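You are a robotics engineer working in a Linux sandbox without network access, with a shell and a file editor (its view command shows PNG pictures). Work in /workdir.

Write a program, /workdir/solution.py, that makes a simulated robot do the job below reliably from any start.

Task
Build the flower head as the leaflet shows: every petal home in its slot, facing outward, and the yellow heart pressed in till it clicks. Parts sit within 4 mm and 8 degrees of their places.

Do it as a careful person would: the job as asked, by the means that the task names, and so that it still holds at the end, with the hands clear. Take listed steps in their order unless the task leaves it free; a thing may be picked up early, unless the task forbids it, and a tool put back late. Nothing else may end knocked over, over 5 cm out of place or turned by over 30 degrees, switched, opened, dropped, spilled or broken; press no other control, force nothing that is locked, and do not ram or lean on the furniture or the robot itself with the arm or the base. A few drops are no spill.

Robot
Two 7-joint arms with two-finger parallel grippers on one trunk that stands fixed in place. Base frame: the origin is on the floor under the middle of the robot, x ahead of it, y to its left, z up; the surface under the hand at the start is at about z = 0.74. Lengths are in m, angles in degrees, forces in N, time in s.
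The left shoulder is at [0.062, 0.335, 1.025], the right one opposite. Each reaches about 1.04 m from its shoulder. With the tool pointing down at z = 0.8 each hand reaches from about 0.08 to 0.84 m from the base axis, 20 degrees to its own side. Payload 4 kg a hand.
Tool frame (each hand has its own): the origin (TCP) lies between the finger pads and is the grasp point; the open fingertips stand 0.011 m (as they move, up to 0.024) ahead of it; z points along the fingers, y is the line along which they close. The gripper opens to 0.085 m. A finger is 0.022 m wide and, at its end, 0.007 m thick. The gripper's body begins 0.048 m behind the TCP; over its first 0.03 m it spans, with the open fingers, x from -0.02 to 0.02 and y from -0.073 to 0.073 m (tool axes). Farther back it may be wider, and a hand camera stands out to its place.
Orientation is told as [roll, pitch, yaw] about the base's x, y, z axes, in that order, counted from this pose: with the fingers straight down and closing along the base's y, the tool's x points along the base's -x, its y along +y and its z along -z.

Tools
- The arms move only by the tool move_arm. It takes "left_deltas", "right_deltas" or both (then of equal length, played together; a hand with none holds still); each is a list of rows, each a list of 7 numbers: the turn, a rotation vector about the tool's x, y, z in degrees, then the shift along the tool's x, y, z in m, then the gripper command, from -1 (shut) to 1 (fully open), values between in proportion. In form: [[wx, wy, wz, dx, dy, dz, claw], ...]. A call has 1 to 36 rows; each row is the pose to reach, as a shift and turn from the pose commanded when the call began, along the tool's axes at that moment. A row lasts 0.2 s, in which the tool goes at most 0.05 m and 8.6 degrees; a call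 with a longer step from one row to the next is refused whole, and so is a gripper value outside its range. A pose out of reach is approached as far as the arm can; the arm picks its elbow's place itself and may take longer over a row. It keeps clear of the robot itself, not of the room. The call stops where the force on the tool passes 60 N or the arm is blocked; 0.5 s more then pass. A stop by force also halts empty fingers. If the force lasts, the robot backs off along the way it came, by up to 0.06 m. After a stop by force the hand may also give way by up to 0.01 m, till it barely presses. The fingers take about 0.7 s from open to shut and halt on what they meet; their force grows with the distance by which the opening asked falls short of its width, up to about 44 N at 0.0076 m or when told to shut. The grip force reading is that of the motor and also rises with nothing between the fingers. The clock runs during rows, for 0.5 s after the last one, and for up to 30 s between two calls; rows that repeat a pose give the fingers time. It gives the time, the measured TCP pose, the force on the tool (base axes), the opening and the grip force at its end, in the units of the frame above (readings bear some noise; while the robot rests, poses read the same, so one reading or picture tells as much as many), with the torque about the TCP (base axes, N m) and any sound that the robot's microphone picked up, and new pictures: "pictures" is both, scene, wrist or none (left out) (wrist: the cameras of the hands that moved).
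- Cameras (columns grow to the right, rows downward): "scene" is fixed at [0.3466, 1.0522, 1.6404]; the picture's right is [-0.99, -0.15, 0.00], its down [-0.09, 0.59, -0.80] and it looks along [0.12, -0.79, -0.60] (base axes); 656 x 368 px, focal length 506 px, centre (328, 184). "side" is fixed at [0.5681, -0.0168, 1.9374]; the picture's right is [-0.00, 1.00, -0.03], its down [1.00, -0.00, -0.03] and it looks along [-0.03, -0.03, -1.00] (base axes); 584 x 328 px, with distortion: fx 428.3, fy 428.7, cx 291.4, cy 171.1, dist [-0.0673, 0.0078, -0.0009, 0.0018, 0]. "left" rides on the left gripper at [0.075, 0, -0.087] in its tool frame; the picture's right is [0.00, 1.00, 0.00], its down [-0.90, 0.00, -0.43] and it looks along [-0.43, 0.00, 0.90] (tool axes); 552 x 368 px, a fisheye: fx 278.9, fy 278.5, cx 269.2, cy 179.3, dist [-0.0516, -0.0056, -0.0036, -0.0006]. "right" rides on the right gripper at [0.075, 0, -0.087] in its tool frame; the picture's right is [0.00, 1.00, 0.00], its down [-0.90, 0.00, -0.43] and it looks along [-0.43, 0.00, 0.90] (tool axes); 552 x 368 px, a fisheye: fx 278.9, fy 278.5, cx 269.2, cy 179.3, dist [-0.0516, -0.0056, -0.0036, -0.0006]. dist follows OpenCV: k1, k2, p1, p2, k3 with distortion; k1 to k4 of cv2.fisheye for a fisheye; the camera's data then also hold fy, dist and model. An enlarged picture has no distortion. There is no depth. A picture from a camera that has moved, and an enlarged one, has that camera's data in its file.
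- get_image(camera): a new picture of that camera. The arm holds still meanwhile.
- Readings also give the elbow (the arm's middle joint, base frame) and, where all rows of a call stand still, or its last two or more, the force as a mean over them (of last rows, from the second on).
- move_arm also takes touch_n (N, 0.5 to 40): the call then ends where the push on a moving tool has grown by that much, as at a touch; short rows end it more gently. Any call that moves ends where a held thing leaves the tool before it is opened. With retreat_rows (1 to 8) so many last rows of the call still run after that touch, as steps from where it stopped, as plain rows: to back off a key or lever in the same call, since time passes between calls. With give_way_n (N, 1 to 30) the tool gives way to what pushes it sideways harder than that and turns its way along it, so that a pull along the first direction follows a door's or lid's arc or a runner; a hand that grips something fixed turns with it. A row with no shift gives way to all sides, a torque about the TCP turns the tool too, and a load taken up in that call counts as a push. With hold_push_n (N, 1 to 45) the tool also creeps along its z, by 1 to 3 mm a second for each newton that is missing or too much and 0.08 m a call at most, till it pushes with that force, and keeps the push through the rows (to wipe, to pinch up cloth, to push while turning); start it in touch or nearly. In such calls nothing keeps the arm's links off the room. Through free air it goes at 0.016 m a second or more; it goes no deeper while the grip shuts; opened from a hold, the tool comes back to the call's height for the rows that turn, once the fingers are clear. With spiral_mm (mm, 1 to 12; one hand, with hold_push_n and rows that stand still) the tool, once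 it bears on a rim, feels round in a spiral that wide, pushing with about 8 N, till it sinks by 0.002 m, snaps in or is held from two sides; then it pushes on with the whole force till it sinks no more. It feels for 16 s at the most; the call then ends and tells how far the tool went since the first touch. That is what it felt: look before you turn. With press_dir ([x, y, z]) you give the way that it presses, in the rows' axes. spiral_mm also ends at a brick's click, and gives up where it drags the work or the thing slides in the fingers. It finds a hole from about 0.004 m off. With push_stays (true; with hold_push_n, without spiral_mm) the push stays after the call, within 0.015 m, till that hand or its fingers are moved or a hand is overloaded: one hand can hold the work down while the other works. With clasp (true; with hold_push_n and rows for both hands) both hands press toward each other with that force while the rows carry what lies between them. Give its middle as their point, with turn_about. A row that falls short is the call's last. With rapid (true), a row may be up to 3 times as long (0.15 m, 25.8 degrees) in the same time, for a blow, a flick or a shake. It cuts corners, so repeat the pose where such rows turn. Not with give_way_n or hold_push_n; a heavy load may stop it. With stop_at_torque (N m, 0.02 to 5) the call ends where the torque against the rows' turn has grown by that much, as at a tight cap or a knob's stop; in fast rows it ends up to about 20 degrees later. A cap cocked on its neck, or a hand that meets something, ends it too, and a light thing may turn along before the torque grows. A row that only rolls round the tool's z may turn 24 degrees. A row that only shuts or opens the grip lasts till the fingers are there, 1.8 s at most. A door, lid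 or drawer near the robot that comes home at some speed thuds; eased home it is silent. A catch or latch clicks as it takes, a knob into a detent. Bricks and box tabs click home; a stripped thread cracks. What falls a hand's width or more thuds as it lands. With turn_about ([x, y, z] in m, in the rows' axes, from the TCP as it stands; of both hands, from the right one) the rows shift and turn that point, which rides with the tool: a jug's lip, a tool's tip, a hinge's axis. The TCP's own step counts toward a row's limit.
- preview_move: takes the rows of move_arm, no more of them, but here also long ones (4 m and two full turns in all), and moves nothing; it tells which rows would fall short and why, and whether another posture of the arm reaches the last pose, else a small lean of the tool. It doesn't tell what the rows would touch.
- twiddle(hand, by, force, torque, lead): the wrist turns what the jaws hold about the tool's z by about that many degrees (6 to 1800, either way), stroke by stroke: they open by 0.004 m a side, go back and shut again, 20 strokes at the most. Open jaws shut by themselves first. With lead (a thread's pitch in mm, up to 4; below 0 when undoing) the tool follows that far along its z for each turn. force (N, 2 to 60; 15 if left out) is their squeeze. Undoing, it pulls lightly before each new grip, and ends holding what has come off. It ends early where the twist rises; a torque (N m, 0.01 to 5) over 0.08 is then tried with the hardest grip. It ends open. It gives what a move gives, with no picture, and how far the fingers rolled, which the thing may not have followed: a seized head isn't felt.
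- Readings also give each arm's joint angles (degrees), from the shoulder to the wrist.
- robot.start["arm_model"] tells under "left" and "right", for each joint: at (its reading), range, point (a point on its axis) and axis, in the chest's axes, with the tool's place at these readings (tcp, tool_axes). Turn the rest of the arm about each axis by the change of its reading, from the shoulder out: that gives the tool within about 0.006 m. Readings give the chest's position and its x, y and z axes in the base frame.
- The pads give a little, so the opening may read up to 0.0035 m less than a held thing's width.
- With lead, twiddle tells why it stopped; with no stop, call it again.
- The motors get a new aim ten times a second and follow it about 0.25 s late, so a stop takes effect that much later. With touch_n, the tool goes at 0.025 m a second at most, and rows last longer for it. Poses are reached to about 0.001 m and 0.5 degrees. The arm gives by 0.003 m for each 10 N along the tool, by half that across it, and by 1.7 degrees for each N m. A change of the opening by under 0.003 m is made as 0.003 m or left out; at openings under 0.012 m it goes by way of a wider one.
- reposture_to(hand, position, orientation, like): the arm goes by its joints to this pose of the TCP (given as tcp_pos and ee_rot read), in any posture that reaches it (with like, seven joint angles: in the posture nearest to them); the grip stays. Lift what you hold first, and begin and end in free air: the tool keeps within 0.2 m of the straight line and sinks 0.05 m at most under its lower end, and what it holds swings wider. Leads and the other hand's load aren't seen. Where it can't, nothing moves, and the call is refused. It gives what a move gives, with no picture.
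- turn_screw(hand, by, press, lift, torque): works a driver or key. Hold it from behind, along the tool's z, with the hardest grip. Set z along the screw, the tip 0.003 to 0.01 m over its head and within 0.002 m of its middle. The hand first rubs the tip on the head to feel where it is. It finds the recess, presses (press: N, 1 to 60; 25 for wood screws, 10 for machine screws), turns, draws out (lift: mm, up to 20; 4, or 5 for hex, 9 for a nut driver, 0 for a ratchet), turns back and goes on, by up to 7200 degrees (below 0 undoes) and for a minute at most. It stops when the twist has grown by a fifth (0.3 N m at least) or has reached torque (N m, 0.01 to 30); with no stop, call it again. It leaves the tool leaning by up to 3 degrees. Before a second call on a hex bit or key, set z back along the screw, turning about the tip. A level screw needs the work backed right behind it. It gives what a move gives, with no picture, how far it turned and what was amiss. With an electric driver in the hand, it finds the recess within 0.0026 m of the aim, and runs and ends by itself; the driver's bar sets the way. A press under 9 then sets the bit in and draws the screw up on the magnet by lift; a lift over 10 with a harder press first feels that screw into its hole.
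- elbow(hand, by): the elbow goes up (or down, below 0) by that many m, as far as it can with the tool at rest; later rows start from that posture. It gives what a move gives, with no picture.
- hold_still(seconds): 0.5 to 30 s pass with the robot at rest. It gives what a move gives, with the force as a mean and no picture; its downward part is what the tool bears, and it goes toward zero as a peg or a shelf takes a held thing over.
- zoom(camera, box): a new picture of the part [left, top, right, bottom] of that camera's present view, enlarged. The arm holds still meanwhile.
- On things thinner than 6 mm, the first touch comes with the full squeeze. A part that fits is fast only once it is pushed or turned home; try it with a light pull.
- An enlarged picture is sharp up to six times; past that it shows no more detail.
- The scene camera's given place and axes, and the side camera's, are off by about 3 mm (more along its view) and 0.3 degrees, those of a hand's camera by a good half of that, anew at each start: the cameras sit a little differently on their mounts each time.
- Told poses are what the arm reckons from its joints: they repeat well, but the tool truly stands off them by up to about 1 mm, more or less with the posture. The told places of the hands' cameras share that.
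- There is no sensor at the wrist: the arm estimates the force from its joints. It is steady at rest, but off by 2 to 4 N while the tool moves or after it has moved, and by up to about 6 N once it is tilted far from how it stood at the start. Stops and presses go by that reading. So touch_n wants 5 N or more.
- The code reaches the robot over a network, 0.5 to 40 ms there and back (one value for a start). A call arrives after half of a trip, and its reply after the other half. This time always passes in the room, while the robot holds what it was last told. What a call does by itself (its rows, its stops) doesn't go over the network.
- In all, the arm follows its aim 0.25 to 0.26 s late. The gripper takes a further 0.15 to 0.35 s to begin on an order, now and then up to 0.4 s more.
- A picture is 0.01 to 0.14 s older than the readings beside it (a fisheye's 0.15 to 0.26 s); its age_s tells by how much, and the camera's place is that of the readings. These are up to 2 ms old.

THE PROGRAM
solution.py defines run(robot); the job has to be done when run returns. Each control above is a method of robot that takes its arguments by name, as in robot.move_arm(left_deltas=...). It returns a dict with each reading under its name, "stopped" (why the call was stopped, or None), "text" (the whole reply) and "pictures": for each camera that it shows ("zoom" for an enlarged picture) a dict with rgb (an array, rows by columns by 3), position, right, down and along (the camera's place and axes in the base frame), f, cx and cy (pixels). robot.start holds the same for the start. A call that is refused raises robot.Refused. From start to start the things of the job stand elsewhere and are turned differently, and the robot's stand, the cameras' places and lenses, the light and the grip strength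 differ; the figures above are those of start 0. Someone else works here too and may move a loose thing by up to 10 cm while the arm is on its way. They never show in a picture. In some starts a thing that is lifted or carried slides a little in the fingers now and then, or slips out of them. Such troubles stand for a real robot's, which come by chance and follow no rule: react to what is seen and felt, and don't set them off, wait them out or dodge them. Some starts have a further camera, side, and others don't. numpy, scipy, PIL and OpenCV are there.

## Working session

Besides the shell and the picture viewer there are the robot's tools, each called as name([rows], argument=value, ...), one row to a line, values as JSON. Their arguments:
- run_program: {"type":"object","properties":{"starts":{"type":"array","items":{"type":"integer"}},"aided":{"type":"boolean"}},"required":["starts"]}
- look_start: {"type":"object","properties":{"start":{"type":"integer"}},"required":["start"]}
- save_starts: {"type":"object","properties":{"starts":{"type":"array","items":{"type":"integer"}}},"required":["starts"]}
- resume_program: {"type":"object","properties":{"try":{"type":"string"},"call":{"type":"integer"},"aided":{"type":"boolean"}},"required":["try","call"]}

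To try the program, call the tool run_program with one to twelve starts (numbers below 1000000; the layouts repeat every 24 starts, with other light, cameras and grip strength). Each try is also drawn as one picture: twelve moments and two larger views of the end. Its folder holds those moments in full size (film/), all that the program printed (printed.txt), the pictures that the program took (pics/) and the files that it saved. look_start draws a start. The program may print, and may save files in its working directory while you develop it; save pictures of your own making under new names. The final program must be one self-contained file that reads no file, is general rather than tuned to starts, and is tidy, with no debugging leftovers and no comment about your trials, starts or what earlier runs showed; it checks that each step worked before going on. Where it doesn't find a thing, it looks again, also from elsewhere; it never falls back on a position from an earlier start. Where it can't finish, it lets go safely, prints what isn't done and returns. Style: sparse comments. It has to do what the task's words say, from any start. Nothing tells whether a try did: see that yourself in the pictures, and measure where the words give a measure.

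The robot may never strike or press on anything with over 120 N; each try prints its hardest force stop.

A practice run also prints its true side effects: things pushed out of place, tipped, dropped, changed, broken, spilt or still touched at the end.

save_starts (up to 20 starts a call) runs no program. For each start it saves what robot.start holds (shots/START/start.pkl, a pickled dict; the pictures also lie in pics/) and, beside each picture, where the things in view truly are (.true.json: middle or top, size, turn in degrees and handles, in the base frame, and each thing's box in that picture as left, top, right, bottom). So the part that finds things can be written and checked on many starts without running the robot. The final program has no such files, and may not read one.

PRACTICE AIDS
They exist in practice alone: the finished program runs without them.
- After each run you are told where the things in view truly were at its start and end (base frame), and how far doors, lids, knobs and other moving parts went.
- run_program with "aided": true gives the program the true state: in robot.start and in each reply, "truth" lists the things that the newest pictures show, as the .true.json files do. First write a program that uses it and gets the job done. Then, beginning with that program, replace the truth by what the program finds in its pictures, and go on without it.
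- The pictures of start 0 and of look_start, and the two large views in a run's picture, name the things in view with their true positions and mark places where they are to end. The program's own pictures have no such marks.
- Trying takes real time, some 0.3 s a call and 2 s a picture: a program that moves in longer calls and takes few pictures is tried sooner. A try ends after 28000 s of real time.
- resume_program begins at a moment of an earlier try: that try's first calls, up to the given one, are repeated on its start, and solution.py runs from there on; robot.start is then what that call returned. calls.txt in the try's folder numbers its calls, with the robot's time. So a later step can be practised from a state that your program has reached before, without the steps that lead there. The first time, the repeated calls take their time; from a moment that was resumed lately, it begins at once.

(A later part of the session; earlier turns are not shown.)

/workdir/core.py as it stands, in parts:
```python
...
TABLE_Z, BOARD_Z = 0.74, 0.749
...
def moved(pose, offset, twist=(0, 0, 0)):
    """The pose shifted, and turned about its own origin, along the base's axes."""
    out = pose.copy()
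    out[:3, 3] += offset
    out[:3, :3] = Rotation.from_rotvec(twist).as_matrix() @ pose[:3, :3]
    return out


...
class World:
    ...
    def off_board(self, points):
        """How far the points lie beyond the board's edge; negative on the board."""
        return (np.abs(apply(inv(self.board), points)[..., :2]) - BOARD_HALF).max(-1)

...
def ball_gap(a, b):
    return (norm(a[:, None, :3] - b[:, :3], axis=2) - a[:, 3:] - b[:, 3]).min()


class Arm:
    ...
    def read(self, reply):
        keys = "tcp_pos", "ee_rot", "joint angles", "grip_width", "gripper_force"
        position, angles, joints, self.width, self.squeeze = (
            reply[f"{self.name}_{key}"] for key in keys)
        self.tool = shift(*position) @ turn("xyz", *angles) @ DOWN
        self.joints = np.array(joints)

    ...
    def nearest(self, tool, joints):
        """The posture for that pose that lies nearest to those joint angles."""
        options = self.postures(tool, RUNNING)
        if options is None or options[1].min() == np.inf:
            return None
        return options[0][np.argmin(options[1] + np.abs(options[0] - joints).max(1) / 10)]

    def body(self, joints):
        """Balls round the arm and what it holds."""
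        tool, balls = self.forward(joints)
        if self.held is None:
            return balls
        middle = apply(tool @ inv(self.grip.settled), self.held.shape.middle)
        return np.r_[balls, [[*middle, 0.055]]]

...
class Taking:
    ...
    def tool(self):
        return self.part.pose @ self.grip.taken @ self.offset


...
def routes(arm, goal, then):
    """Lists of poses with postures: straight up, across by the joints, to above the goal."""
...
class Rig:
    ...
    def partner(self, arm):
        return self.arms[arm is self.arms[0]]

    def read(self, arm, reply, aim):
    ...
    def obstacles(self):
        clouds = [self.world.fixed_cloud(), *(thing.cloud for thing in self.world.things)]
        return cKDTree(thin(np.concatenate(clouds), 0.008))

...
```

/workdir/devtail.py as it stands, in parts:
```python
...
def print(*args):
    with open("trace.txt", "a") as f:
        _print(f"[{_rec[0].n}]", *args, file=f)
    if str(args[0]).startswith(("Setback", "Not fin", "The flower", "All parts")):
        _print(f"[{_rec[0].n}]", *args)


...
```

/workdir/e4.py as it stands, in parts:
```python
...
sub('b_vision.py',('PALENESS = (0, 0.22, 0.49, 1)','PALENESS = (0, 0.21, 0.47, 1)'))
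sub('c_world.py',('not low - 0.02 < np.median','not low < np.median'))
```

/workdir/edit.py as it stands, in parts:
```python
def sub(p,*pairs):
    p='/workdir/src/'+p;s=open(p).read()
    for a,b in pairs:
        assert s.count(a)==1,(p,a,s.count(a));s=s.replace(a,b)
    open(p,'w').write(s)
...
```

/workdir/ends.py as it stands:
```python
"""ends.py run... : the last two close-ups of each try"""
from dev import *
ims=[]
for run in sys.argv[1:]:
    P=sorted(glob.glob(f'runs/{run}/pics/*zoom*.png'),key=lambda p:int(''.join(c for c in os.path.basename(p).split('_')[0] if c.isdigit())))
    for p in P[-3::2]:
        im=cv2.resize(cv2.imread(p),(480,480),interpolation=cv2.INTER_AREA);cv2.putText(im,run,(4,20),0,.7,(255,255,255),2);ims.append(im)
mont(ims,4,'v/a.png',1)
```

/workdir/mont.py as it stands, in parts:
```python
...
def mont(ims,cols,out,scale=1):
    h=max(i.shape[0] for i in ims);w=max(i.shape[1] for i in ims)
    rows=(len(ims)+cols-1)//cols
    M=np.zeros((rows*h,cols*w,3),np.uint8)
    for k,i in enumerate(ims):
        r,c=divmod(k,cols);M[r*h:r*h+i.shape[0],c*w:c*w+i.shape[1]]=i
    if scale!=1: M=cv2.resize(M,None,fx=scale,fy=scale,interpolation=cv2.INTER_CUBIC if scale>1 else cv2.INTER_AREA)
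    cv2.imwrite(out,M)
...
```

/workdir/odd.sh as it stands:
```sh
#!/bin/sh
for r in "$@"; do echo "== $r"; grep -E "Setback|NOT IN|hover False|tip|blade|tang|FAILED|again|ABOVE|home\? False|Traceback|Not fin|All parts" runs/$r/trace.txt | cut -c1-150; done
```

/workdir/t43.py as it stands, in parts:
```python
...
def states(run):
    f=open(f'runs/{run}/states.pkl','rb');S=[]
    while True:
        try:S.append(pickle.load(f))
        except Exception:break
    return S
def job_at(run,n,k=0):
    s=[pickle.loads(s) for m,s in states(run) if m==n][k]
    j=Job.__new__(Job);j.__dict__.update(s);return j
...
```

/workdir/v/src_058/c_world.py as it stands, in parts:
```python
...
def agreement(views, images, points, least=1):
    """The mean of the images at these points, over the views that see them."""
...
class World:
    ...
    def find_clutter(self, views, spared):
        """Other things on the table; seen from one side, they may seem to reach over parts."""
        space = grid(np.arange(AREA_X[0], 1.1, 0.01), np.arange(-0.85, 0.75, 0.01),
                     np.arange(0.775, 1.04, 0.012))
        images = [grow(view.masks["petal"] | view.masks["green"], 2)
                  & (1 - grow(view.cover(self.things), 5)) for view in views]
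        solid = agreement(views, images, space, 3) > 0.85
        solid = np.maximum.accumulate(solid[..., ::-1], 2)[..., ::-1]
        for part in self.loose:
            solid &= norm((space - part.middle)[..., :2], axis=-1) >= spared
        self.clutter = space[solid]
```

run_program(starts=[85,86,87,88,90,91,92,93,94])

```text
start 85: the program ran to its end; ended at 1435 s after 674 calls; force stops 0; side effects: none; picture: runs/058_start85/film.png
truly, at the start (base frame, m): flower hub middle [0.573, -0.075, 0.792], turned -91.0 degrees; large flower petal middle [0.443, 0.308, 0.774], turned -91.0 degrees; large flower petal middle [0.556, 0.307, 0.774], turned -91.0 degrees; large flower petal middle [0.669, 0.305, 0.774], turned -91.0 degrees; large flower petal middle [0.442, 0.214, 0.774], turned -91.0 degrees; large flower petal middle [0.555, 0.213, 0.774], turned -91.0 degrees; large flower petal middle [0.846, 0.262, 0.744], turned 10.0 degrees; large flower petal middle [0.667, 0.117, 0.774], turned -91.0 degrees; medium flower petal middle [0.576, -0.285, 0.783], turned -91.0 degrees; medium flower petal middle [0.575, -0.374, 0.783], turned -91.0 degrees; medium flower petal middle [0.574, -0.463, 0.783], turned -91.0 degrees; medium flower petal middle [0.676, -0.286, 0.783], turned -91.0 degrees; medium flower petal middle [0.675, -0.375, 0.783], turned -91.0 degrees; medium flower petal middle [0.674, -0.464, 0.783], turned -91.0 degrees; small flower petal middle [0.621, -0.179, 0.751], turned 31.0 degrees; small flower petal middle [0.488, -0.366, 0.79], turned -91.0 degrees
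truly, at the end (base frame, m): flower hub middle [0.568, -0.077, 0.792], turned -90.0 degrees; large flower petal middle [0.508, -0.001, 0.833], turned 128.0 degrees; large flower petal middle [0.656, -0.035, 0.833], turned 25.0 degrees; large flower petal middle [0.59, -0.171, 0.833], turned -77.0 degrees; large flower petal middle [0.591, 0.018, 0.833], turned 77.0 degrees; large flower petal middle [0.471, -0.076, 0.833], turned 180.0 degrees; large flower petal middle [0.507, -0.152, 0.833], turned -129.0 degrees; large flower petal middle [0.655, -0.119, 0.833], turned -26.0 degrees; medium flower petal middle [0.504, -0.113, 0.849], turned -150.0 degrees; medium flower petal middle [0.568, -0.15, 0.849], turned -90.0 degrees; medium flower petal middle [0.505, -0.039, 0.849], turned 150.0 degrees; medium flower petal middle [0.632, -0.114, 0.849], turned -30.0 degrees; medium flower petal middle [0.568, -0.003, 0.849], turned 90.0 degrees; medium flower petal middle [0.632, -0.04, 0.849], turned 30.0 degrees; small flower petal middle [0.554, -0.032, 0.861], turned 108.0 degrees; small flower petal middle [0.606, -0.104, 0.861], turned -36.0 degrees
[672] The flower head is built.
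cpu 83 calls 674 refused 2

start 86: the program ran to its end; ended at 1701 s after 788 calls; force stops 0; side effects: none; picture: runs/058_start86/film.png
truly, at the start (base frame, m): flower hub middle [0.576, 0.123, 0.792], turned 173.0 degrees; large flower petal middle [0.53, 0.456, 0.761], turned -92.0 degrees; large flower petal middle [0.649, 0.428, 0.774], turned -91.0 degrees; large flower petal middle [0.793, 0.486, 0.747], turned 172.0 degrees; large flower petal middle [0.535, 0.335, 0.774], turned -91.0 degrees; large flower petal middle [0.648, 0.334, 0.774], turned -91.0 degrees; large flower petal middle [0.761, 0.332, 0.774], turned -91.0 degrees; large flower petal middle [0.759, 0.238, 0.774], turned -91.0 degrees; medium flower petal middle [0.666, -0.164, 0.783], turned -91.0 degrees; medium flower petal middle [0.665, -0.253, 0.783], turned -91.0 degrees; medium flower petal middle [0.664, -0.342, 0.783], turned -91.0 degrees; medium flower petal middle [0.766, -0.165, 0.783], turned -91.0 degrees; medium flower petal middle [0.765, -0.254, 0.783], turned -91.0 degrees; medium flower petal middle [0.862, -0.395, 0.742], turned -51.0 degrees; small flower petal middle [0.514, -0.03, 0.751], turned 111.0 degrees; small flower petal middle [0.625, -0.031, 0.751], turned 129.0 degrees
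truly, at the end (base frame, m): flower hub middle [0.57, 0.119, 0.792], turned 174.0 degrees; large flower petal middle [0.5, 0.186, 0.833], turned 136.0 degrees; large flower petal middle [0.519, 0.036, 0.833], turned -121.0 degrees; large flower petal middle [0.579, 0.215, 0.833], turned 84.0 degrees; large flower petal middle [0.651, 0.171, 0.833], turned 33.0 degrees; large flower petal middle [0.473, 0.106, 0.833], turned -173.0 degrees; large flower petal middle [0.603, 0.027, 0.833], turned -70.0 degrees; large flower petal middle [0.662, 0.087, 0.833], turned -19.0 degrees; medium flower petal middle [0.527, 0.059, 0.849], turned -126.0 degrees; medium flower petal middle [0.497, 0.126, 0.849], turned 174.0 degrees; medium flower petal middle [0.6, 0.052, 0.849], turned -66.0 degrees; medium flower petal middle [0.612, 0.178, 0.849], turned 54.0 degrees; medium flower petal middle [0.643, 0.111, 0.849], turned -6.0 degrees; medium flower petal middle [0.54, 0.186, 0.849], turned 114.0 degrees; small flower petal middle [0.593, 0.079, 0.861], turned -60.0 degrees; small flower petal middle [0.574, 0.165, 0.861], turned 84.0 degrees
[786] The flower head is built.
cpu 137 calls 788 refused 1

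start 87: the program ran to its end; ended at 1864 s after 868 calls; force stops 0; side effects: none; picture: runs/058_start87/film.png
truly, at the start (base frame, m): flower hub middle [0.456, 0.128, 0.792], turned -43.0 degrees; large flower petal middle [0.311, 0.538, 0.75], turned -14.0 degrees; large flower petal middle [0.45, 0.474, 0.774], turned -91.0 degrees; large flower petal middle [0.563, 0.473, 0.774], turned -91.0 degrees; large flower petal middle [0.336, 0.382, 0.774], turned -91.0 degrees; large flower petal middle [0.449, 0.38, 0.774], turned -91.0 degrees; large flower petal middle [0.749, 0.417, 0.744], turned 12.0 degrees; large flower petal middle [0.561, 0.285, 0.774], turned -91.0 degrees; medium flower petal middle [0.469, -0.117, 0.783], turned -91.0 degrees; medium flower petal middle [0.468, -0.206, 0.783], turned -91.0 degrees; medium flower petal middle [0.467, -0.295, 0.783], turned -91.0 degrees; medium flower petal middle [0.569, -0.118, 0.783], turned -91.0 degrees; medium flower petal middle [0.568, -0.207, 0.783], turned -91.0 degrees; medium flower petal middle [0.567, -0.296, 0.783], turned -91.0 degrees; small flower petal middle [0.269, 0.0, 0.744], turned -160.0 degrees; small flower petal middle [0.409, -0.049, 0.751], turned -30.0 degrees
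truly, at the end (base frame, m): flower hub middle [0.455, 0.13, 0.792], turned -42.0 degrees; large flower petal middle [0.482, 0.223, 0.833], turned 74.0 degrees; large flower petal middle [0.471, 0.034, 0.833], turned -81.0 degrees; large flower petal middle [0.358, 0.136, 0.833], turned 176.0 degrees; large flower petal middle [0.399, 0.209, 0.833], turned 125.0 degrees; large flower petal middle [0.545, 0.167, 0.833], turned 22.0 degrees; large flower petal middle [0.39, 0.058, 0.833], turned -132.0 degrees; large flower petal middle [0.54, 0.083, 0.833], turned -29.0 degrees; medium flower petal middle [0.509, 0.08, 0.849], turned -42.0 degrees; medium flower petal middle [0.44, 0.058, 0.849], turned -102.0 degrees; medium flower petal middle [0.385, 0.107, 0.849], turned -162.0 degrees; medium flower petal middle [0.401, 0.179, 0.849], turned 138.0 degrees; medium flower petal middle [0.47, 0.202, 0.849], turned 78.0 degrees; medium flower petal middle [0.525, 0.152, 0.849], turned 18.0 degrees; small flower petal middle [0.424, 0.096, 0.861], turned -132.0 degrees; small flower petal middle [0.478, 0.09, 0.861], turned -60.0 degrees
[414] Setback: no way for the right hand.
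[417] Setback: no way for the left hand.
[488] Setback: no way for the left hand.
[490] Setback: no way for the right hand.
[503] Setback: a part slipped out of the fingers.
[864] The flower head is built.
cpu 206 calls 868 refused 1

start 88: the program ran to its end; ended at 1524 s after 742 calls; force stops 0; side effects: none; picture: runs/058_start88/film.png
truly, at the start (base frame, m): flower hub middle [0.516, -0.109, 0.792], turned -89.0 degrees; large flower petal middle [0.378, 0.271, 0.774], turned -89.0 degrees; large flower petal middle [0.491, 0.272, 0.774], turned -89.0 degrees; large flower petal middle [0.604, 0.273, 0.774], turned -89.0 degrees; large flower petal middle [0.379, 0.177, 0.774], turned -89.0 degrees; large flower petal middle [0.492, 0.178, 0.774], turned -89.0 degrees; large flower petal middle [0.605, 0.179, 0.774], turned -89.0 degrees; large flower petal middle [0.606, 0.085, 0.774], turned -89.0 degrees; medium flower petal middle [0.523, -0.319, 0.783], turned -89.0 degrees; medium flower petal middle [0.524, -0.408, 0.783], turned -89.0 degrees; medium flower petal middle [0.525, -0.497, 0.783], turned -89.0 degrees; medium flower petal middle [0.623, -0.318, 0.783], turned -89.0 degrees; medium flower petal middle [0.78, -0.395, 0.742], turned -119.0 degrees; medium flower petal middle [0.625, -0.496, 0.783], turned -89.0 degrees; small flower petal middle [0.378, -0.331, 0.756], turned -134.0 degrees; small flower petal middle [0.38, -0.242, 0.751], turned -150.0 degrees
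truly, at the end (base frame, m): flower hub middle [0.515, -0.115, 0.792], turned -90.0 degrees; large flower petal middle [0.418, -0.116, 0.833], turned -180.0 degrees; large flower petal middle [0.455, -0.192, 0.833], turned -128.0 degrees; large flower petal middle [0.603, -0.157, 0.833], turned -26.0 degrees; large flower petal middle [0.536, -0.021, 0.833], turned 77.0 degrees; large flower petal middle [0.454, -0.04, 0.833], turned 129.0 degrees; large flower petal middle [0.602, -0.073, 0.833], turned 26.0 degrees; large flower petal middle [0.537, -0.21, 0.833], turned -77.0 degrees; medium flower petal middle [0.515, -0.042, 0.849], turned 90.0 degrees; medium flower petal middle [0.579, -0.152, 0.849], turned -30.0 degrees; medium flower petal middle [0.452, -0.152, 0.849], turned -150.0 degrees; medium flower petal middle [0.451, -0.079, 0.849], turned 150.0 degrees; medium flower petal middle [0.579, -0.078, 0.849], turned 30.0 degrees; medium flower petal middle [0.516, -0.189, 0.849], turned -90.0 degrees; small flower petal middle [0.5, -0.071, 0.861], turned 108.0 degrees; small flower petal middle [0.553, -0.143, 0.861], turned -36.0 degrees
[739] The flower head is built.
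cpu 102 calls 742 refused 0

start 90: the program ran to its end; ended at 1641 s after 777 calls; force stops 0; side effects: none; picture: runs/058_start90/film.png
truly, at the start (base frame, m): flower hub middle [0.52, -0.044, 0.792], turned -89.0 degrees; large flower petal middle [0.38, 0.334, 0.774], turned -89.0 degrees; large flower petal middle [0.493, 0.336, 0.774], turned -89.0 degrees; large flower petal middle [0.606, 0.338, 0.774], turned -89.0 degrees; large flower petal middle [0.381, 0.24, 0.774], turned -89.0 degrees; large flower petal middle [0.494, 0.242, 0.774], turned -89.0 degrees; large flower petal middle [0.844, 0.282, 0.744], turned 55.0 degrees; large flower petal middle [0.609, 0.15, 0.774], turned -89.0 degrees; medium flower petal middle [0.528, -0.255, 0.783], turned -89.0 degrees; medium flower petal middle [0.53, -0.344, 0.783], turned -89.0 degrees; medium flower petal middle [0.532, -0.433, 0.783], turned -89.0 degrees; medium flower petal middle [0.781, -0.323, 0.742], turned -4.0 degrees; medium flower petal middle [0.63, -0.342, 0.783], turned -89.0 degrees; medium flower petal middle [0.632, -0.431, 0.783], turned -89.0 degrees; small flower petal middle [0.461, -0.183, 0.751], turned -6.0 degrees; small flower petal middle [0.447, -0.453, 0.751], turned -31.0 degrees
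truly, at the end (base frame, m): flower hub middle [0.514, -0.047, 0.792], turned -89.0 degrees; large flower petal middle [0.534, 0.048, 0.833], turned 78.0 degrees; large flower petal middle [0.456, -0.124, 0.833], turned -127.0 degrees; large flower petal middle [0.417, -0.049, 0.833], turned -179.0 degrees; large flower petal middle [0.601, -0.003, 0.833], turned 27.0 degrees; large flower petal middle [0.452, 0.028, 0.833], turned 130.0 degrees; large flower petal middle [0.603, -0.087, 0.833], turned -24.0 degrees; large flower petal middle [0.538, -0.141, 0.833], turned -76.0 degrees; medium flower petal middle [0.516, -0.12, 0.849], turned -89.0 degrees; medium flower petal middle [0.579, -0.082, 0.849], turned -29.0 degrees; medium flower petal middle [0.452, -0.085, 0.849], turned -149.0 degrees; medium flower petal middle [0.577, -0.009, 0.849], turned 31.0 degrees; medium flower petal middle [0.45, -0.011, 0.849], turned 151.0 degrees; medium flower petal middle [0.513, 0.027, 0.849], turned 91.0 degrees; small flower petal middle [0.552, -0.073, 0.861], turned -35.0 degrees; small flower petal middle [0.551, -0.019, 0.861], turned 37.0 degrees
[775] The flower head is built.
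cpu 120 calls 777 refused 0

start 91: the program ran to its end; ended at 1598 s after 757 calls; force stops 0; side effects: none; picture: runs/058_start91/film.png
truly, at the start (base frame, m): flower hub middle [0.53, 0.05, 0.792], turned -90.0 degrees; large flower petal middle [0.385, 0.464, 0.757], turned -88.0 degrees; large flower petal middle [0.51, 0.431, 0.774], turned -90.0 degrees; large flower petal middle [0.623, 0.431, 0.774], turned -90.0 degrees; large flower petal middle [0.347, 0.313, 0.749], turned 54.0 degrees; large flower petal middle [0.51, 0.337, 0.774], turned -90.0 degrees; large flower petal middle [0.623, 0.337, 0.774], turned -90.0 degrees; large flower petal middle [0.623, 0.243, 0.774], turned -90.0 degrees; medium flower petal middle [0.535, -0.16, 0.783], turned -90.0 degrees; medium flower petal middle [0.535, -0.249, 0.783], turned -90.0 degrees; medium flower petal middle [0.535, -0.338, 0.783], turned -90.0 degrees; medium flower petal middle [0.635, -0.16, 0.783], turned -90.0 degrees; medium flower petal middle [0.635, -0.249, 0.783], turned -90.0 degrees; medium flower petal middle [0.635, -0.338, 0.783], turned -90.0 degrees; small flower petal middle [0.343, 0.042, 0.747], turned 169.0 degrees; small flower petal middle [0.418, -0.068, 0.751], turned -28.0 degrees
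truly, at the end (base frame, m): flower hub middle [0.527, 0.047, 0.792], turned -90.0 degrees; large flower petal middle [0.615, 0.089, 0.833], turned 25.0 degrees; large flower petal middle [0.466, -0.028, 0.833], turned -129.0 degrees; large flower petal middle [0.467, 0.124, 0.833], turned 128.0 degrees; large flower petal middle [0.55, 0.142, 0.833], turned 77.0 degrees; large flower petal middle [0.548, -0.047, 0.833], turned -78.0 degrees; large flower petal middle [0.43, 0.048, 0.833], turned 180.0 degrees; large flower petal middle [0.614, 0.005, 0.833], turned -26.0 degrees; medium flower petal middle [0.527, -0.026, 0.849], turned -90.0 degrees; medium flower petal middle [0.591, 0.01, 0.849], turned -30.0 degrees; medium flower petal middle [0.463, 0.011, 0.849], turned -150.0 degrees; medium flower petal middle [0.464, 0.084, 0.849], turned 150.0 degrees; medium flower petal middle [0.527, 0.121, 0.849], turned 90.0 degrees; medium flower petal middle [0.591, 0.083, 0.849], turned 30.0 degrees; small flower petal middle [0.512, 0.003, 0.861], turned -108.0 degrees; small flower petal middle [0.513, 0.091, 0.861], turned 108.0 degrees
[238] Setback: a part slipped out of the fingers.
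[755] The flower head is built.
cpu 110 calls 757 refused 0

start 92: the program ran to its end; ended at 1406 s after 713 calls; force stops 0; side effects: none; picture: runs/058_start92/film.png
truly, at the start (base frame, m): flower hub middle [0.465, 0.061, 0.792], turned -46.0 degrees; large flower petal middle [0.497, 0.431, 0.774], turned -90.0 degrees; large flower petal middle [0.61, 0.431, 0.774], turned -90.0 degrees; large flower petal middle [0.723, 0.431, 0.774], turned -90.0 degrees; large flower petal middle [0.497, 0.337, 0.774], turned -90.0 degrees; large flower petal middle [0.61, 0.337, 0.774], turned -90.0 degrees; large flower petal middle [0.723, 0.337, 0.774], turned -90.0 degrees; large flower petal middle [0.723, 0.243, 0.774], turned -90.0 degrees; medium flower petal middle [0.635, -0.16, 0.783], turned -90.0 degrees; medium flower petal middle [0.635, -0.249, 0.783], turned -90.0 degrees; medium flower petal middle [0.635, -0.338, 0.783], turned -90.0 degrees; medium flower petal middle [0.735, -0.16, 0.783], turned -90.0 degrees; medium flower petal middle [0.735, -0.249, 0.783], turned -90.0 degrees; medium flower petal middle [0.735, -0.338, 0.783], turned -90.0 degrees; small flower petal middle [0.548, -0.162, 0.79], turned -90.0 degrees; small flower petal middle [0.434, -0.192, 0.747], turned -65.0 degrees
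truly, at the end (base frame, m): flower hub middle [0.461, 0.063, 0.792], turned -45.0 degrees; large flower petal middle [0.553, 0.094, 0.833], turned 19.0 degrees; large flower petal middle [0.471, -0.034, 0.833], turned -84.0 degrees; large flower petal middle [0.392, -0.005, 0.833], turned -135.0 degrees; large flower petal middle [0.494, 0.154, 0.833], turned 70.0 degrees; large flower petal middle [0.41, 0.146, 0.833], turned 122.0 degrees; large flower petal middle [0.365, 0.075, 0.833], turned 173.0 degrees; large flower petal middle [0.543, 0.011, 0.833], turned -33.0 degrees; medium flower petal middle [0.441, -0.008, 0.849], turned -106.0 degrees; medium flower petal middle [0.513, 0.011, 0.849], turned -45.0 degrees; medium flower petal middle [0.39, 0.045, 0.849], turned -165.0 degrees; medium flower petal middle [0.532, 0.081, 0.849], turned 15.0 degrees; medium flower petal middle [0.41, 0.115, 0.849], turned 135.0 degrees; medium flower petal middle [0.481, 0.134, 0.849], turned 74.0 degrees; small flower petal middle [0.507, 0.07, 0.861], turned 9.0 degrees; small flower petal middle [0.42, 0.084, 0.861], turned 152.0 degrees
[565] Setback: a part slipped out of the fingers.
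[711] The flower head is built.
cpu 116 calls 713 refused 0

start 93: the program ran to its end; ended at 1498 s after 729 calls; force stops 0; side effects: none; picture: runs/058_start93/film.png
truly, at the start (base frame, m): flower hub middle [0.474, 0.142, 0.792], turned 148.0 degrees; large flower petal middle [0.415, 0.498, 0.75], turned -90.0 degrees; large flower petal middle [0.554, 0.46, 0.774], turned -90.0 degrees; large flower petal middle [0.667, 0.459, 0.774], turned -90.0 degrees; large flower petal middle [0.441, 0.366, 0.774], turned -90.0 degrees; large flower petal middle [0.554, 0.366, 0.774], turned -90.0 degrees; large flower petal middle [0.667, 0.365, 0.774], turned -90.0 degrees; large flower petal middle [0.666, 0.271, 0.774], turned -90.0 degrees; medium flower petal middle [0.577, -0.132, 0.783], turned -90.0 degrees; medium flower petal middle [0.576, -0.221, 0.783], turned -90.0 degrees; medium flower petal middle [0.576, -0.31, 0.783], turned -90.0 degrees; medium flower petal middle [0.831, -0.208, 0.742], turned -22.0 degrees; medium flower petal middle [0.676, -0.221, 0.783], turned -90.0 degrees; medium flower petal middle [0.676, -0.31, 0.783], turned -90.0 degrees; small flower petal middle [0.456, -0.194, 0.759], turned -2.0 degrees; small flower petal middle [0.573, -0.04, 0.751], turned 2.0 degrees
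truly, at the end (base frame, m): flower hub middle [0.472, 0.14, 0.792], turned 149.0 degrees; large flower petal middle [0.392, 0.086, 0.833], turned -146.0 degrees; large flower petal middle [0.438, 0.231, 0.833], turned 111.0 degrees; large flower petal middle [0.543, 0.073, 0.833], turned -43.0 degrees; large flower petal middle [0.522, 0.223, 0.833], turned 59.0 degrees; large flower petal middle [0.568, 0.153, 0.833], turned 8.0 degrees; large flower petal middle [0.464, 0.043, 0.833], turned -95.0 degrees; large flower petal middle [0.38, 0.17, 0.833], turned 162.0 degrees; medium flower petal middle [0.471, 0.066, 0.849], turned -91.0 degrees; medium flower petal middle [0.536, 0.103, 0.849], turned -31.0 degrees; medium flower petal middle [0.408, 0.104, 0.849], turned -151.0 degrees; medium flower petal middle [0.536, 0.176, 0.849], turned 29.0 degrees; medium flower petal middle [0.409, 0.177, 0.849], turned 149.0 degrees; medium flower petal middle [0.473, 0.213, 0.849], turned 89.0 degrees; small flower petal middle [0.518, 0.13, 0.861], turned -13.0 degrees; small flower petal middle [0.43, 0.122, 0.861], turned -157.0 degrees
[725] The flower head is built.
cpu 143 calls 729 refused 1

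start 94: the program ran to its end; ended at 1422 s after 687 calls; force stops 0; side effects: none; picture: runs/058_start94/film.png
truly, at the start (base frame, m): flower hub middle [0.43, -0.152, 0.792], turned -21.0 degrees; large flower petal middle [0.44, 0.26, 0.774], turned -90.0 degrees; large flower petal middle [0.553, 0.26, 0.774], turned -90.0 degrees; large flower petal middle [0.666, 0.26, 0.774], turned -90.0 degrees; large flower petal middle [0.44, 0.166, 0.774], turned -90.0 degrees; large flower petal middle [0.553, 0.166, 0.774], turned -90.0 degrees; large flower petal middle [0.666, 0.166, 0.774], turned -90.0 degrees; large flower petal middle [0.666, 0.072, 0.774], turned -90.0 degrees; medium flower petal middle [0.578, -0.331, 0.783], turned -90.0 degrees; medium flower petal middle [0.578, -0.42, 0.783], turned -90.0 degrees; medium flower petal middle [0.578, -0.509, 0.783], turned -90.0 degrees; medium flower petal middle [0.678, -0.331, 0.783], turned -90.0 degrees; medium flower petal middle [0.678, -0.42, 0.783], turned -90.0 degrees; medium flower petal middle [0.678, -0.509, 0.783], turned -90.0 degrees; small flower petal middle [0.371, -0.32, 0.747], turned -124.0 degrees; small flower petal middle [0.483, -0.303, 0.759], turned 178.0 degrees
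truly, at the end (base frame, m): flower hub middle [0.427, -0.153, 0.792], turned -21.0 degrees; large flower petal middle [0.419, -0.057, 0.833], turned 94.0 degrees; large flower petal middle [0.334, -0.182, 0.833], turned -163.0 degrees; large flower petal middle [0.523, -0.167, 0.833], turned -8.0 degrees; large flower petal middle [0.498, -0.087, 0.833], turned 43.0 degrees; large flower petal middle [0.346, -0.099, 0.833], turned 146.0 degrees; large flower petal middle [0.391, -0.244, 0.833], turned -111.0 degrees; large flower petal middle [0.476, -0.237, 0.833], turned -60.0 degrees; medium flower petal middle [0.495, -0.18, 0.849], turned -21.0 degrees; medium flower petal middle [0.416, -0.081, 0.849], turned 99.0 degrees; medium flower petal middle [0.438, -0.226, 0.849], turned -81.0 degrees; medium flower petal middle [0.484, -0.107, 0.849], turned 39.0 degrees; medium flower petal middle [0.358, -0.127, 0.849], turned 159.0 degrees; medium flower petal middle [0.369, -0.199, 0.849], turned -141.0 degrees; small flower petal middle [0.38, -0.151, 0.861], turned 177.0 degrees; small flower petal middle [0.463, -0.183, 0.861], turned -39.0 degrees
[415] Setback: no way for the right hand.
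[415] Setback: no way for the right hand.
[683] The flower head is built.
cpu 108 calls 687 refused 1
```

```bash
cd /workdir; R=$(cd runs; ls -d 058_*); ./odd.sh $R | cut -c1-220; python3 - <<'E'
s=open('ends.py').read().replace("mont(ims,4,'v/a.png',1)","mont(ims,6,'v/a.png',0.6)");open('ends.py','w').write(s)
E
python3 ends.py $R
```

```text
== 058_start85
== 058_start86
[387] NOT IN [ 1.3  0.4 15.4]
== 058_start87
[414] Setback: no way for the right hand.
[417] Setback: no way for the left hand.
[469] NOT IN [ 0.5  0.  17. ]
[488] Setback: no way for the left hand.
[490] Setback: no way for the right hand.
[503] Setback: a part slipped out of the fingers.
== 058_start88
== 058_start90
== 058_start91
[238] Setback: a part slipped out of the fingers.
[666] hover False 0.14 69.0 [0. 0. 0. 0. 0. 0.]
== 058_start92
[565] Setback: a part slipped out of the fingers.
== 058_start93
== 058_start94
[415] Setback: no way for the right hand.
[415] Setback: no way for the right hand.
[591] hover False 0.14 73.0 [0. 0. 0. 0. 0. 0.]
```

View /workdir/v/a.png

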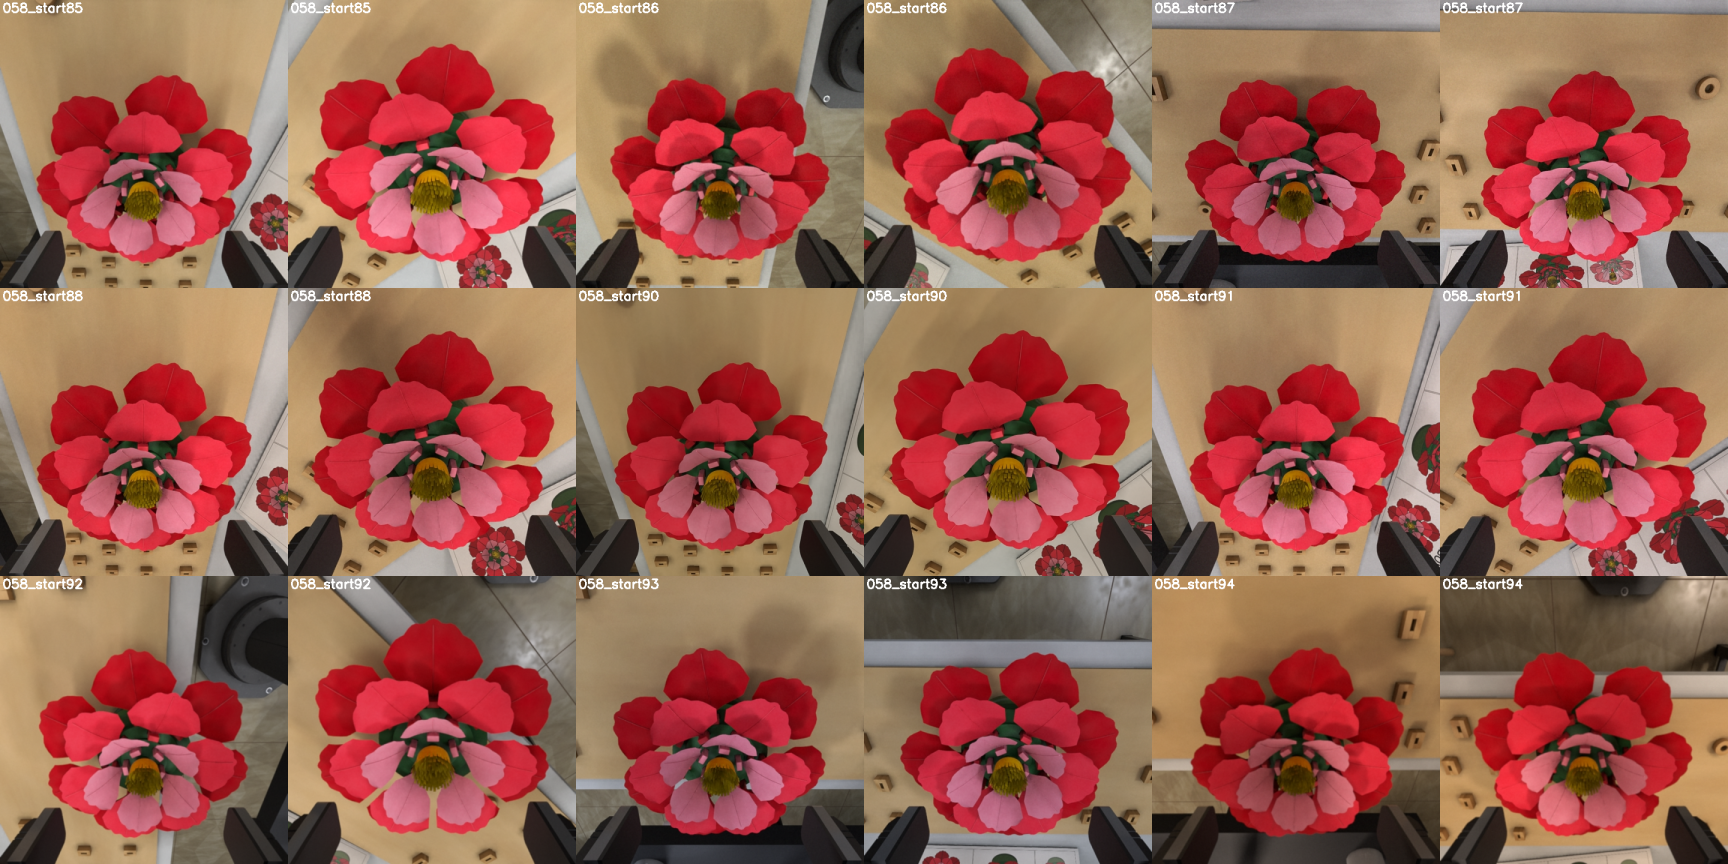

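```bash
cd /workdir; grep -B1 "no way" runs/058_start87/trace.txt runs/058_start94/trace.txt | cut -c1-200; cat > t70.py <<'E'
from t43 import *
def why(j,arm,goal,then):
    w=j.world;obstacles=j.obstacles();partner=j.partner(arm);avoid=partner.body(partner.joints);k=0
    for route in routes(arm,goal,then):
        postures=np.array([q for _,q in route]);ahead=[arm.nearest(p,postures[-1]) for p in (goal,*then)]
        postures=np.r_[postures,ahead[:1]]
        way=np.array([arm.body(q) for a,b in zip(postures,postures[1:]) for q in np.linspace(a,b,int(np.abs(b-a).max()/4)+2)])
        d,i=obstacles.query(way[...,:3]);room=d-way[...,3]
        needed=np.clip(room[[0,-1 if then else 0]].min(0)-0.003,-0.01,0.012);needed=np.minimum(needed,np.maximum.accumulate(room)-0.003)
        k=np.unravel_index((room-needed).argmin(),room.shape)
        print('   gap',round(ball_gap(np.concatenate(way),avoid),3),'worst',k,len(way),round(room[k],3),obstacles.data[i[k]].round(3))
for run,n in (('058_start87',414),('058_start87',488),('058_start94',415)):
    j=job_at(run,n,0);w=j.world;c=w.clutter
    on=c[w.off_board(c)<0];cols={}
    for q in on: cols[tuple(q[:2].round(2))]=q[2].round(2)
    print(run,n,'held',[a.held is not None for a in j.arms],'clutter over board',len(cols),[(float(a),float(b),float(z)) for (a,b),z in cols.items()][:30])
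    if j.failures:
        p=j.failures[-1];print(p.arm.name,p.tool[:3,3]);why(j,p.arm,moved(p.tool,p.way_in[0]),(p.tool,moved(p.tool,p.way_out[-1])))
E
python3 t70.py
```

```text
runs/058_start87/trace.txt-[412] PICK right medium petal True block 10 8 11 [ 6.   0.  -1.5] 5.9 True
runs/058_start87/trace.txt:[414] Setback: no way for the right hand.
runs/058_start87/trace.txt-[414] PICK left medium petal True block 10 8 11 [ 6.   0.  -1.5] 8.0 True
runs/058_start87/trace.txt:[417] Setback: no way for the left hand.
--
runs/058_start87/trace.txt-[485] PICK left medium petal True block 10 8 11 [ 6.   0.  -1.5] 11.5 True
runs/058_start87/trace.txt:[488] Setback: no way for the left hand.
runs/058_start87/trace.txt-[488] PICK right medium petal True block 10 8 11 [ 6.   0.  -1.5] 13.6 True
runs/058_start87/trace.txt:[490] Setback: no way for the right hand.
--
runs/058_start94/trace.txt-[413] PICK right medium petal True block -15 4 17 [9.  0.  1.5] 9.1 False
runs/058_start94/trace.txt:[415] Setback: no way for the right hand.
runs/058_start94/trace.txt-[415] PICK right medium petal True block -15 4 17 [-9.   0.   1.5] 11.1 False
runs/058_start94/trace.txt:[415] Setback: no way for the right hand.
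058_start87 414 held [False, False] clutter over board 4 [(0.58, -0.2, 1.03), (0.59, -0.22, 1.02), (0.59, -0.21, 1.02), (0.6, -0.22, 1.02)]
right [ 0.566 -0.165  0.797]
   gap 0.278 worst (np.int64(43), np.int64(12)) 45 -0.015 [ 0.58  -0.2    0.979]
   gap 0.282 worst (np.int64(46), np.int64(12)) 49 -0.018 [ 0.58  -0.2    1.003]
   gap 0.283 worst (np.int64(46), np.int64(12)) 50 -0.024 [ 0.58  -0.2    1.027]
   gap 0.283 worst (np.int64(48), np.int64(12)) 52 -0.031 [ 0.58  -0.2    1.027]
   gap 0.278 worst (np.int64(56), np.int64(12)) 58 -0.015 [ 0.58  -0.2    0.979]
   gap 0.282 worst (np.int64(58), np.int64(12)) 61 -0.018 [ 0.58  -0.2    1.003]
   gap 0.283 worst (np.int64(60), np.int64(12)) 64 -0.024 [ 0.58  -0.2    1.027]
   gap 0.283 worst (np.int64(61), np.int64(12)) 65 -0.031 [ 0.58  -0.2    1.027]
   gap 0.278 worst (np.int64(58), np.int64(12)) 60 -0.015 [ 0.58  -0.2    0.979]
   gap 0.282 worst (np.int64(61), np.int64(12)) 64 -0.018 [ 0.58  -0.2    1.003]
   gap 0.283 worst (np.int64(65), np.int64(12)) 69 -0.024 [ 0.58  -0.2    1.027]
   gap 0.283 worst (np.int64(68), np.int64(12)) 72 -0.031 [ 0.58  -0.2    1.027]
058_start87 488 held [False, False] clutter over board 4 [(0.58, -0.2, 1.03), (0.59, -0.22, 1.02), (0.59, -0.21, 1.02), (0.6, -0.22, 1.02)]
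left [ 0.566 -0.165  0.797]
   gap 0.39 worst (np.int64(70), np.int64(12)) 72 -0.015 [ 0.58  -0.2    0.979]
   gap 0.376 worst (np.int64(72), np.int64(12)) 76 -0.015 [ 0.58  -0.2    1.015]
   gap 0.37 worst (np.int64(75), np.int64(12)) 79 -0.019 [ 0.58  -0.2    1.015]
   gap 0.37 worst (np.int64(76), np.int64(12)) 80 -0.019 [ 0.58  -0.2    1.015]
   gap 0.39 worst (np.int64(83), np.int64(12)) 85 -0.015 [ 0.58  -0.2    0.979]
   gap 0.376 worst (np.int64(84), np.int64(12)) 88 -0.015 [ 0.58  -0.2    1.015]
   gap 0.37 worst (np.int64(88), np.int64(12)) 92 -0.019 [ 0.58  -0.2    1.015]
   gap 0.37 worst (np.int64(88), np.int64(12)) 92 -0.019 [ 0.58  -0.2    1.015]
   gap 0.39 worst (np.int64(83), np.int64(12)) 85 -0.015 [ 0.58  -0.2    0.979]
   gap 0.376 worst (np.int64(90), np.int64(12)) 94 -0.015 [ 0.58  -0.2    1.015]
   gap 0.365 worst (np.int64(103), np.int64(12)) 107 -0.019 [ 0.58  -0.2    1.015]
   gap 0.364 worst (np.int64(103), np.int64(12)) 107 -0.019 [ 0.58  -0.2    1.015]
058_start94 415 held [False, False] clutter over board 3 [(0.7, -0.44, 1.02), (0.7, -0.43, 1.02), (0.71, -0.44, 1.0)]
right [ 0.677 -0.475  0.797]
   gap 0.553 worst (np.int64(34), np.int64(12)) 43 -0.038 [ 0.7   -0.44   1.003]
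   gap 0.541 worst (np.int64(34), np.int64(11)) 45 -0.017 [ 0.7   -0.44   1.015]
   gap 0.532 worst (np.int64(43), np.int64(11)) 48 -0.0 [ 0.7   -0.44   0.979]
   gap 0.529 worst (np.int64(45), np.int64(11)) 50 -0.0 [ 0.7   -0.44   0.979]
   gap 0.553 worst (np.int64(47), np.int64(12)) 53 -0.003 [ 0.7   -0.44   1.003]
   gap 0.541 worst (np.int64(54), np.int64(11)) 57 0.005 [ 0.7   -0.44   0.943]
   gap 0.532 worst (np.int64(57), np.int64(11)) 62 -0.0 [ 0.7   -0.44   0.979]
   gap 0.529 worst (np.int64(53), np.int64(11)) 58 -0.0 [ 0.7   -0.44   0.979]
   gap 0.542 worst (np.int64(62), np.int64(12)) 68 -0.025 [ 0.7   -0.44   0.991]
   gap 0.541 worst (np.int64(57), np.int64(11)) 60 0.005 [ 0.7   -0.44   0.943]
   gap 0.532 worst (np.int64(60), np.int64(11)) 65 -0.0 [ 0.7   -0.44   0.979]
   gap 0.529 worst (np.int64(61), np.int64(11)) 66 -0.0 [ 0.7   -0.44   0.979]
```

```bash
cd /workdir; cat > t71.py <<'E'
from t43 import *
for f in sorted(glob.glob('runs/0[45][4678]_*/states.pkl')):
    run=f.split('/')[1];seen=set()
    for n,s in states(run)[1:]:
        w=pickle.loads(s)['world'];c=w.clutter
        if w.board is None or len(c) in seen: continue
        seen.add(len(c));cols={}
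        for q in c: cols[tuple(q[:2].round(2))]=q[2]
        A=np.array([[*k,z] for k,z in cols.items()]).reshape(-1,3);off=w.off_board(A)
        on=A[off<0];o=off[off<0]
        if len(on): print(run,n,len(A),'top off board',A[off>0.03][:,2].max(initial=0).round(2),'over board',len(on),'depth',(-o.min()*1000).round(),'z',np.percentile(on[:,2],[0,50,100]).round(2))
E
python3 t71.py
```

```text
046_start37 61 346 top off board 0.98 over board 1 depth 52.0 z [1.03 1.03 1.03]
046_start41 959 247 top off board 0.92 over board 1 depth 123.0 z [1.03 1.03 1.03]
047_start61 61 987 top off board 0.99 over board 2 depth 66.0 z [0.78 0.78 0.78]
047_start61 99 484 top off board 0.97 over board 2 depth 56.0 z [0.78 0.78 0.78]
047_start61 585 462 top off board 0.96 over board 5 depth 76.0 z [0.78 0.78 0.79]
047_start61 674 106 top off board 0.94 over board 2 depth 66.0 z [0.78 0.78 0.78]
047_start61 733 29 top off board 0.93 over board 2 depth 66.0 z [0.78 0.78 0.78]
047_start61 767 5 top off board 0.0 over board 5 depth 76.0 z [0.78 0.79 0.79]
047_start63 64 479 top off board 0.98 over board 1 depth 35.0 z [1.02 1.02 1.02]
054_start1076 62 239 top off board 0.93 over board 1 depth 3.0 z [0.97 0.97 0.97]
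054_start1107 62 312 top off board 0.93 over board 2 depth 143.0 z [1.04 1.04 1.04]
056_start65 61 352 top off board 0.93 over board 1 depth 1.0 z [0.87 0.87 0.87]
056_start65 406 346 top off board 0.91 over board 1 depth 1.0 z [0.96 0.96 0.96]
056_start68 62 386 top off board 0.96 over board 3 depth 141.0 z [0.97 1.04 1.04]
057_start65 10 352 top off board 0.93 over board 1 depth 1.0 z [0.87 0.87 0.87]
058_start87 64 477 top off board 0.98 over board 4 depth 45.0 z [1.02 1.02 1.03]
058_start94 62 306 top off board 0.99 over board 3 depth 35.0 z [1.   1.02 1.02]
```

```bash
cd /workdir; python3 - <<'E'
from edit import sub
sub('c_world.py',('''        solid = agreement(views, images, space, 3) > 0.85
''','''        solid = agreement(views, images, space, 3) > 0.85
        solid &= (self.off_board(space) > 0) | (space[..., 2] < BOARD_Z + 0.12)
'''))
E
grep -B2 -A2 "NOT IN" runs/058_start86/trace.txt runs/058_start87/trace.txt | cut -c1-200; N=2 SC=1 python3 diag.py 058_start86 380-383 2 | head -8; cp v/a.png v/b.png;  N=2 SC=1 python3 diag.py 058_start87 462-465 2 | head -8; python3 -c "
import cv2,numpy as np
a,b=cv2.imread('v/b.png'),cv2.imread('v/a.png');cv2.imwrite('v/a.png',np.vstack([a,b]))"
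```

```text
runs/058_start86/trace.txt-[368] PICK right medium petal True block -10 0 12 [7.5 0.  1.5] 2.2 True
runs/058_start86/trace.txt-[383] hover True 0.96 45.0 [ 3.1  0.  -0.2 -0.  -0.5 -0.2]
runs/058_start86/trace.txt:[387] NOT IN [ 1.3  0.4 15.4]
runs/058_start86/trace.txt-[394] hover True 0.94 50.0 [-2.   0.1  0.6  0.2  1.1  0. ]
runs/058_start86/trace.txt-[399] in [ 0.4 -0.2 -0.1]
--
runs/058_start87/trace.txt-[445] PICK left medium petal False block 0 0 47 [7.5 0.  0. ] 3.3 True
runs/058_start87/trace.txt-[465] hover True 0.95 83.0 [ 3.  -0.1 -6.8  0.1  4.4  0.1]
runs/058_start87/trace.txt:[469] NOT IN [ 0.5  0.  17. ]
runs/058_start87/trace.txt-[476] hover True 0.97 101.0 [-3.   0.2 -0.9  0.3  2.5  0.2]
runs/058_start87/trace.txt-[481] in [ 0.1 -0.9  0. ]
382 kind -1 views [382] sup 0.99 n 261 delta [-0.2 -0.4  0.   0.  -0.  -0. ]
383 kind -1 views [383] sup 0.95 n 343 delta [ 0.5  1.2  0.8 -0.   0.  -0.1]
383 kind 1 views [382, 383] sup 0.96 n 45 delta [ 3.1  0.  -0.2 -0.  -0.5 -0.2]
end end
462 kind -1 views [462] sup 0.98 n 203 delta [ 0.9 -0.7  0.1 -0.   0.  -0.1]
465 kind -1 views [465] sup 0.94 n 257 delta [-1.   0.3  1.  -0.   0.   0.1]
465 kind 1 views [462, 465] sup 0.95 n 83 delta [ 3.   0.  -6.8  0.1  4.4  0.1]
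end end
```

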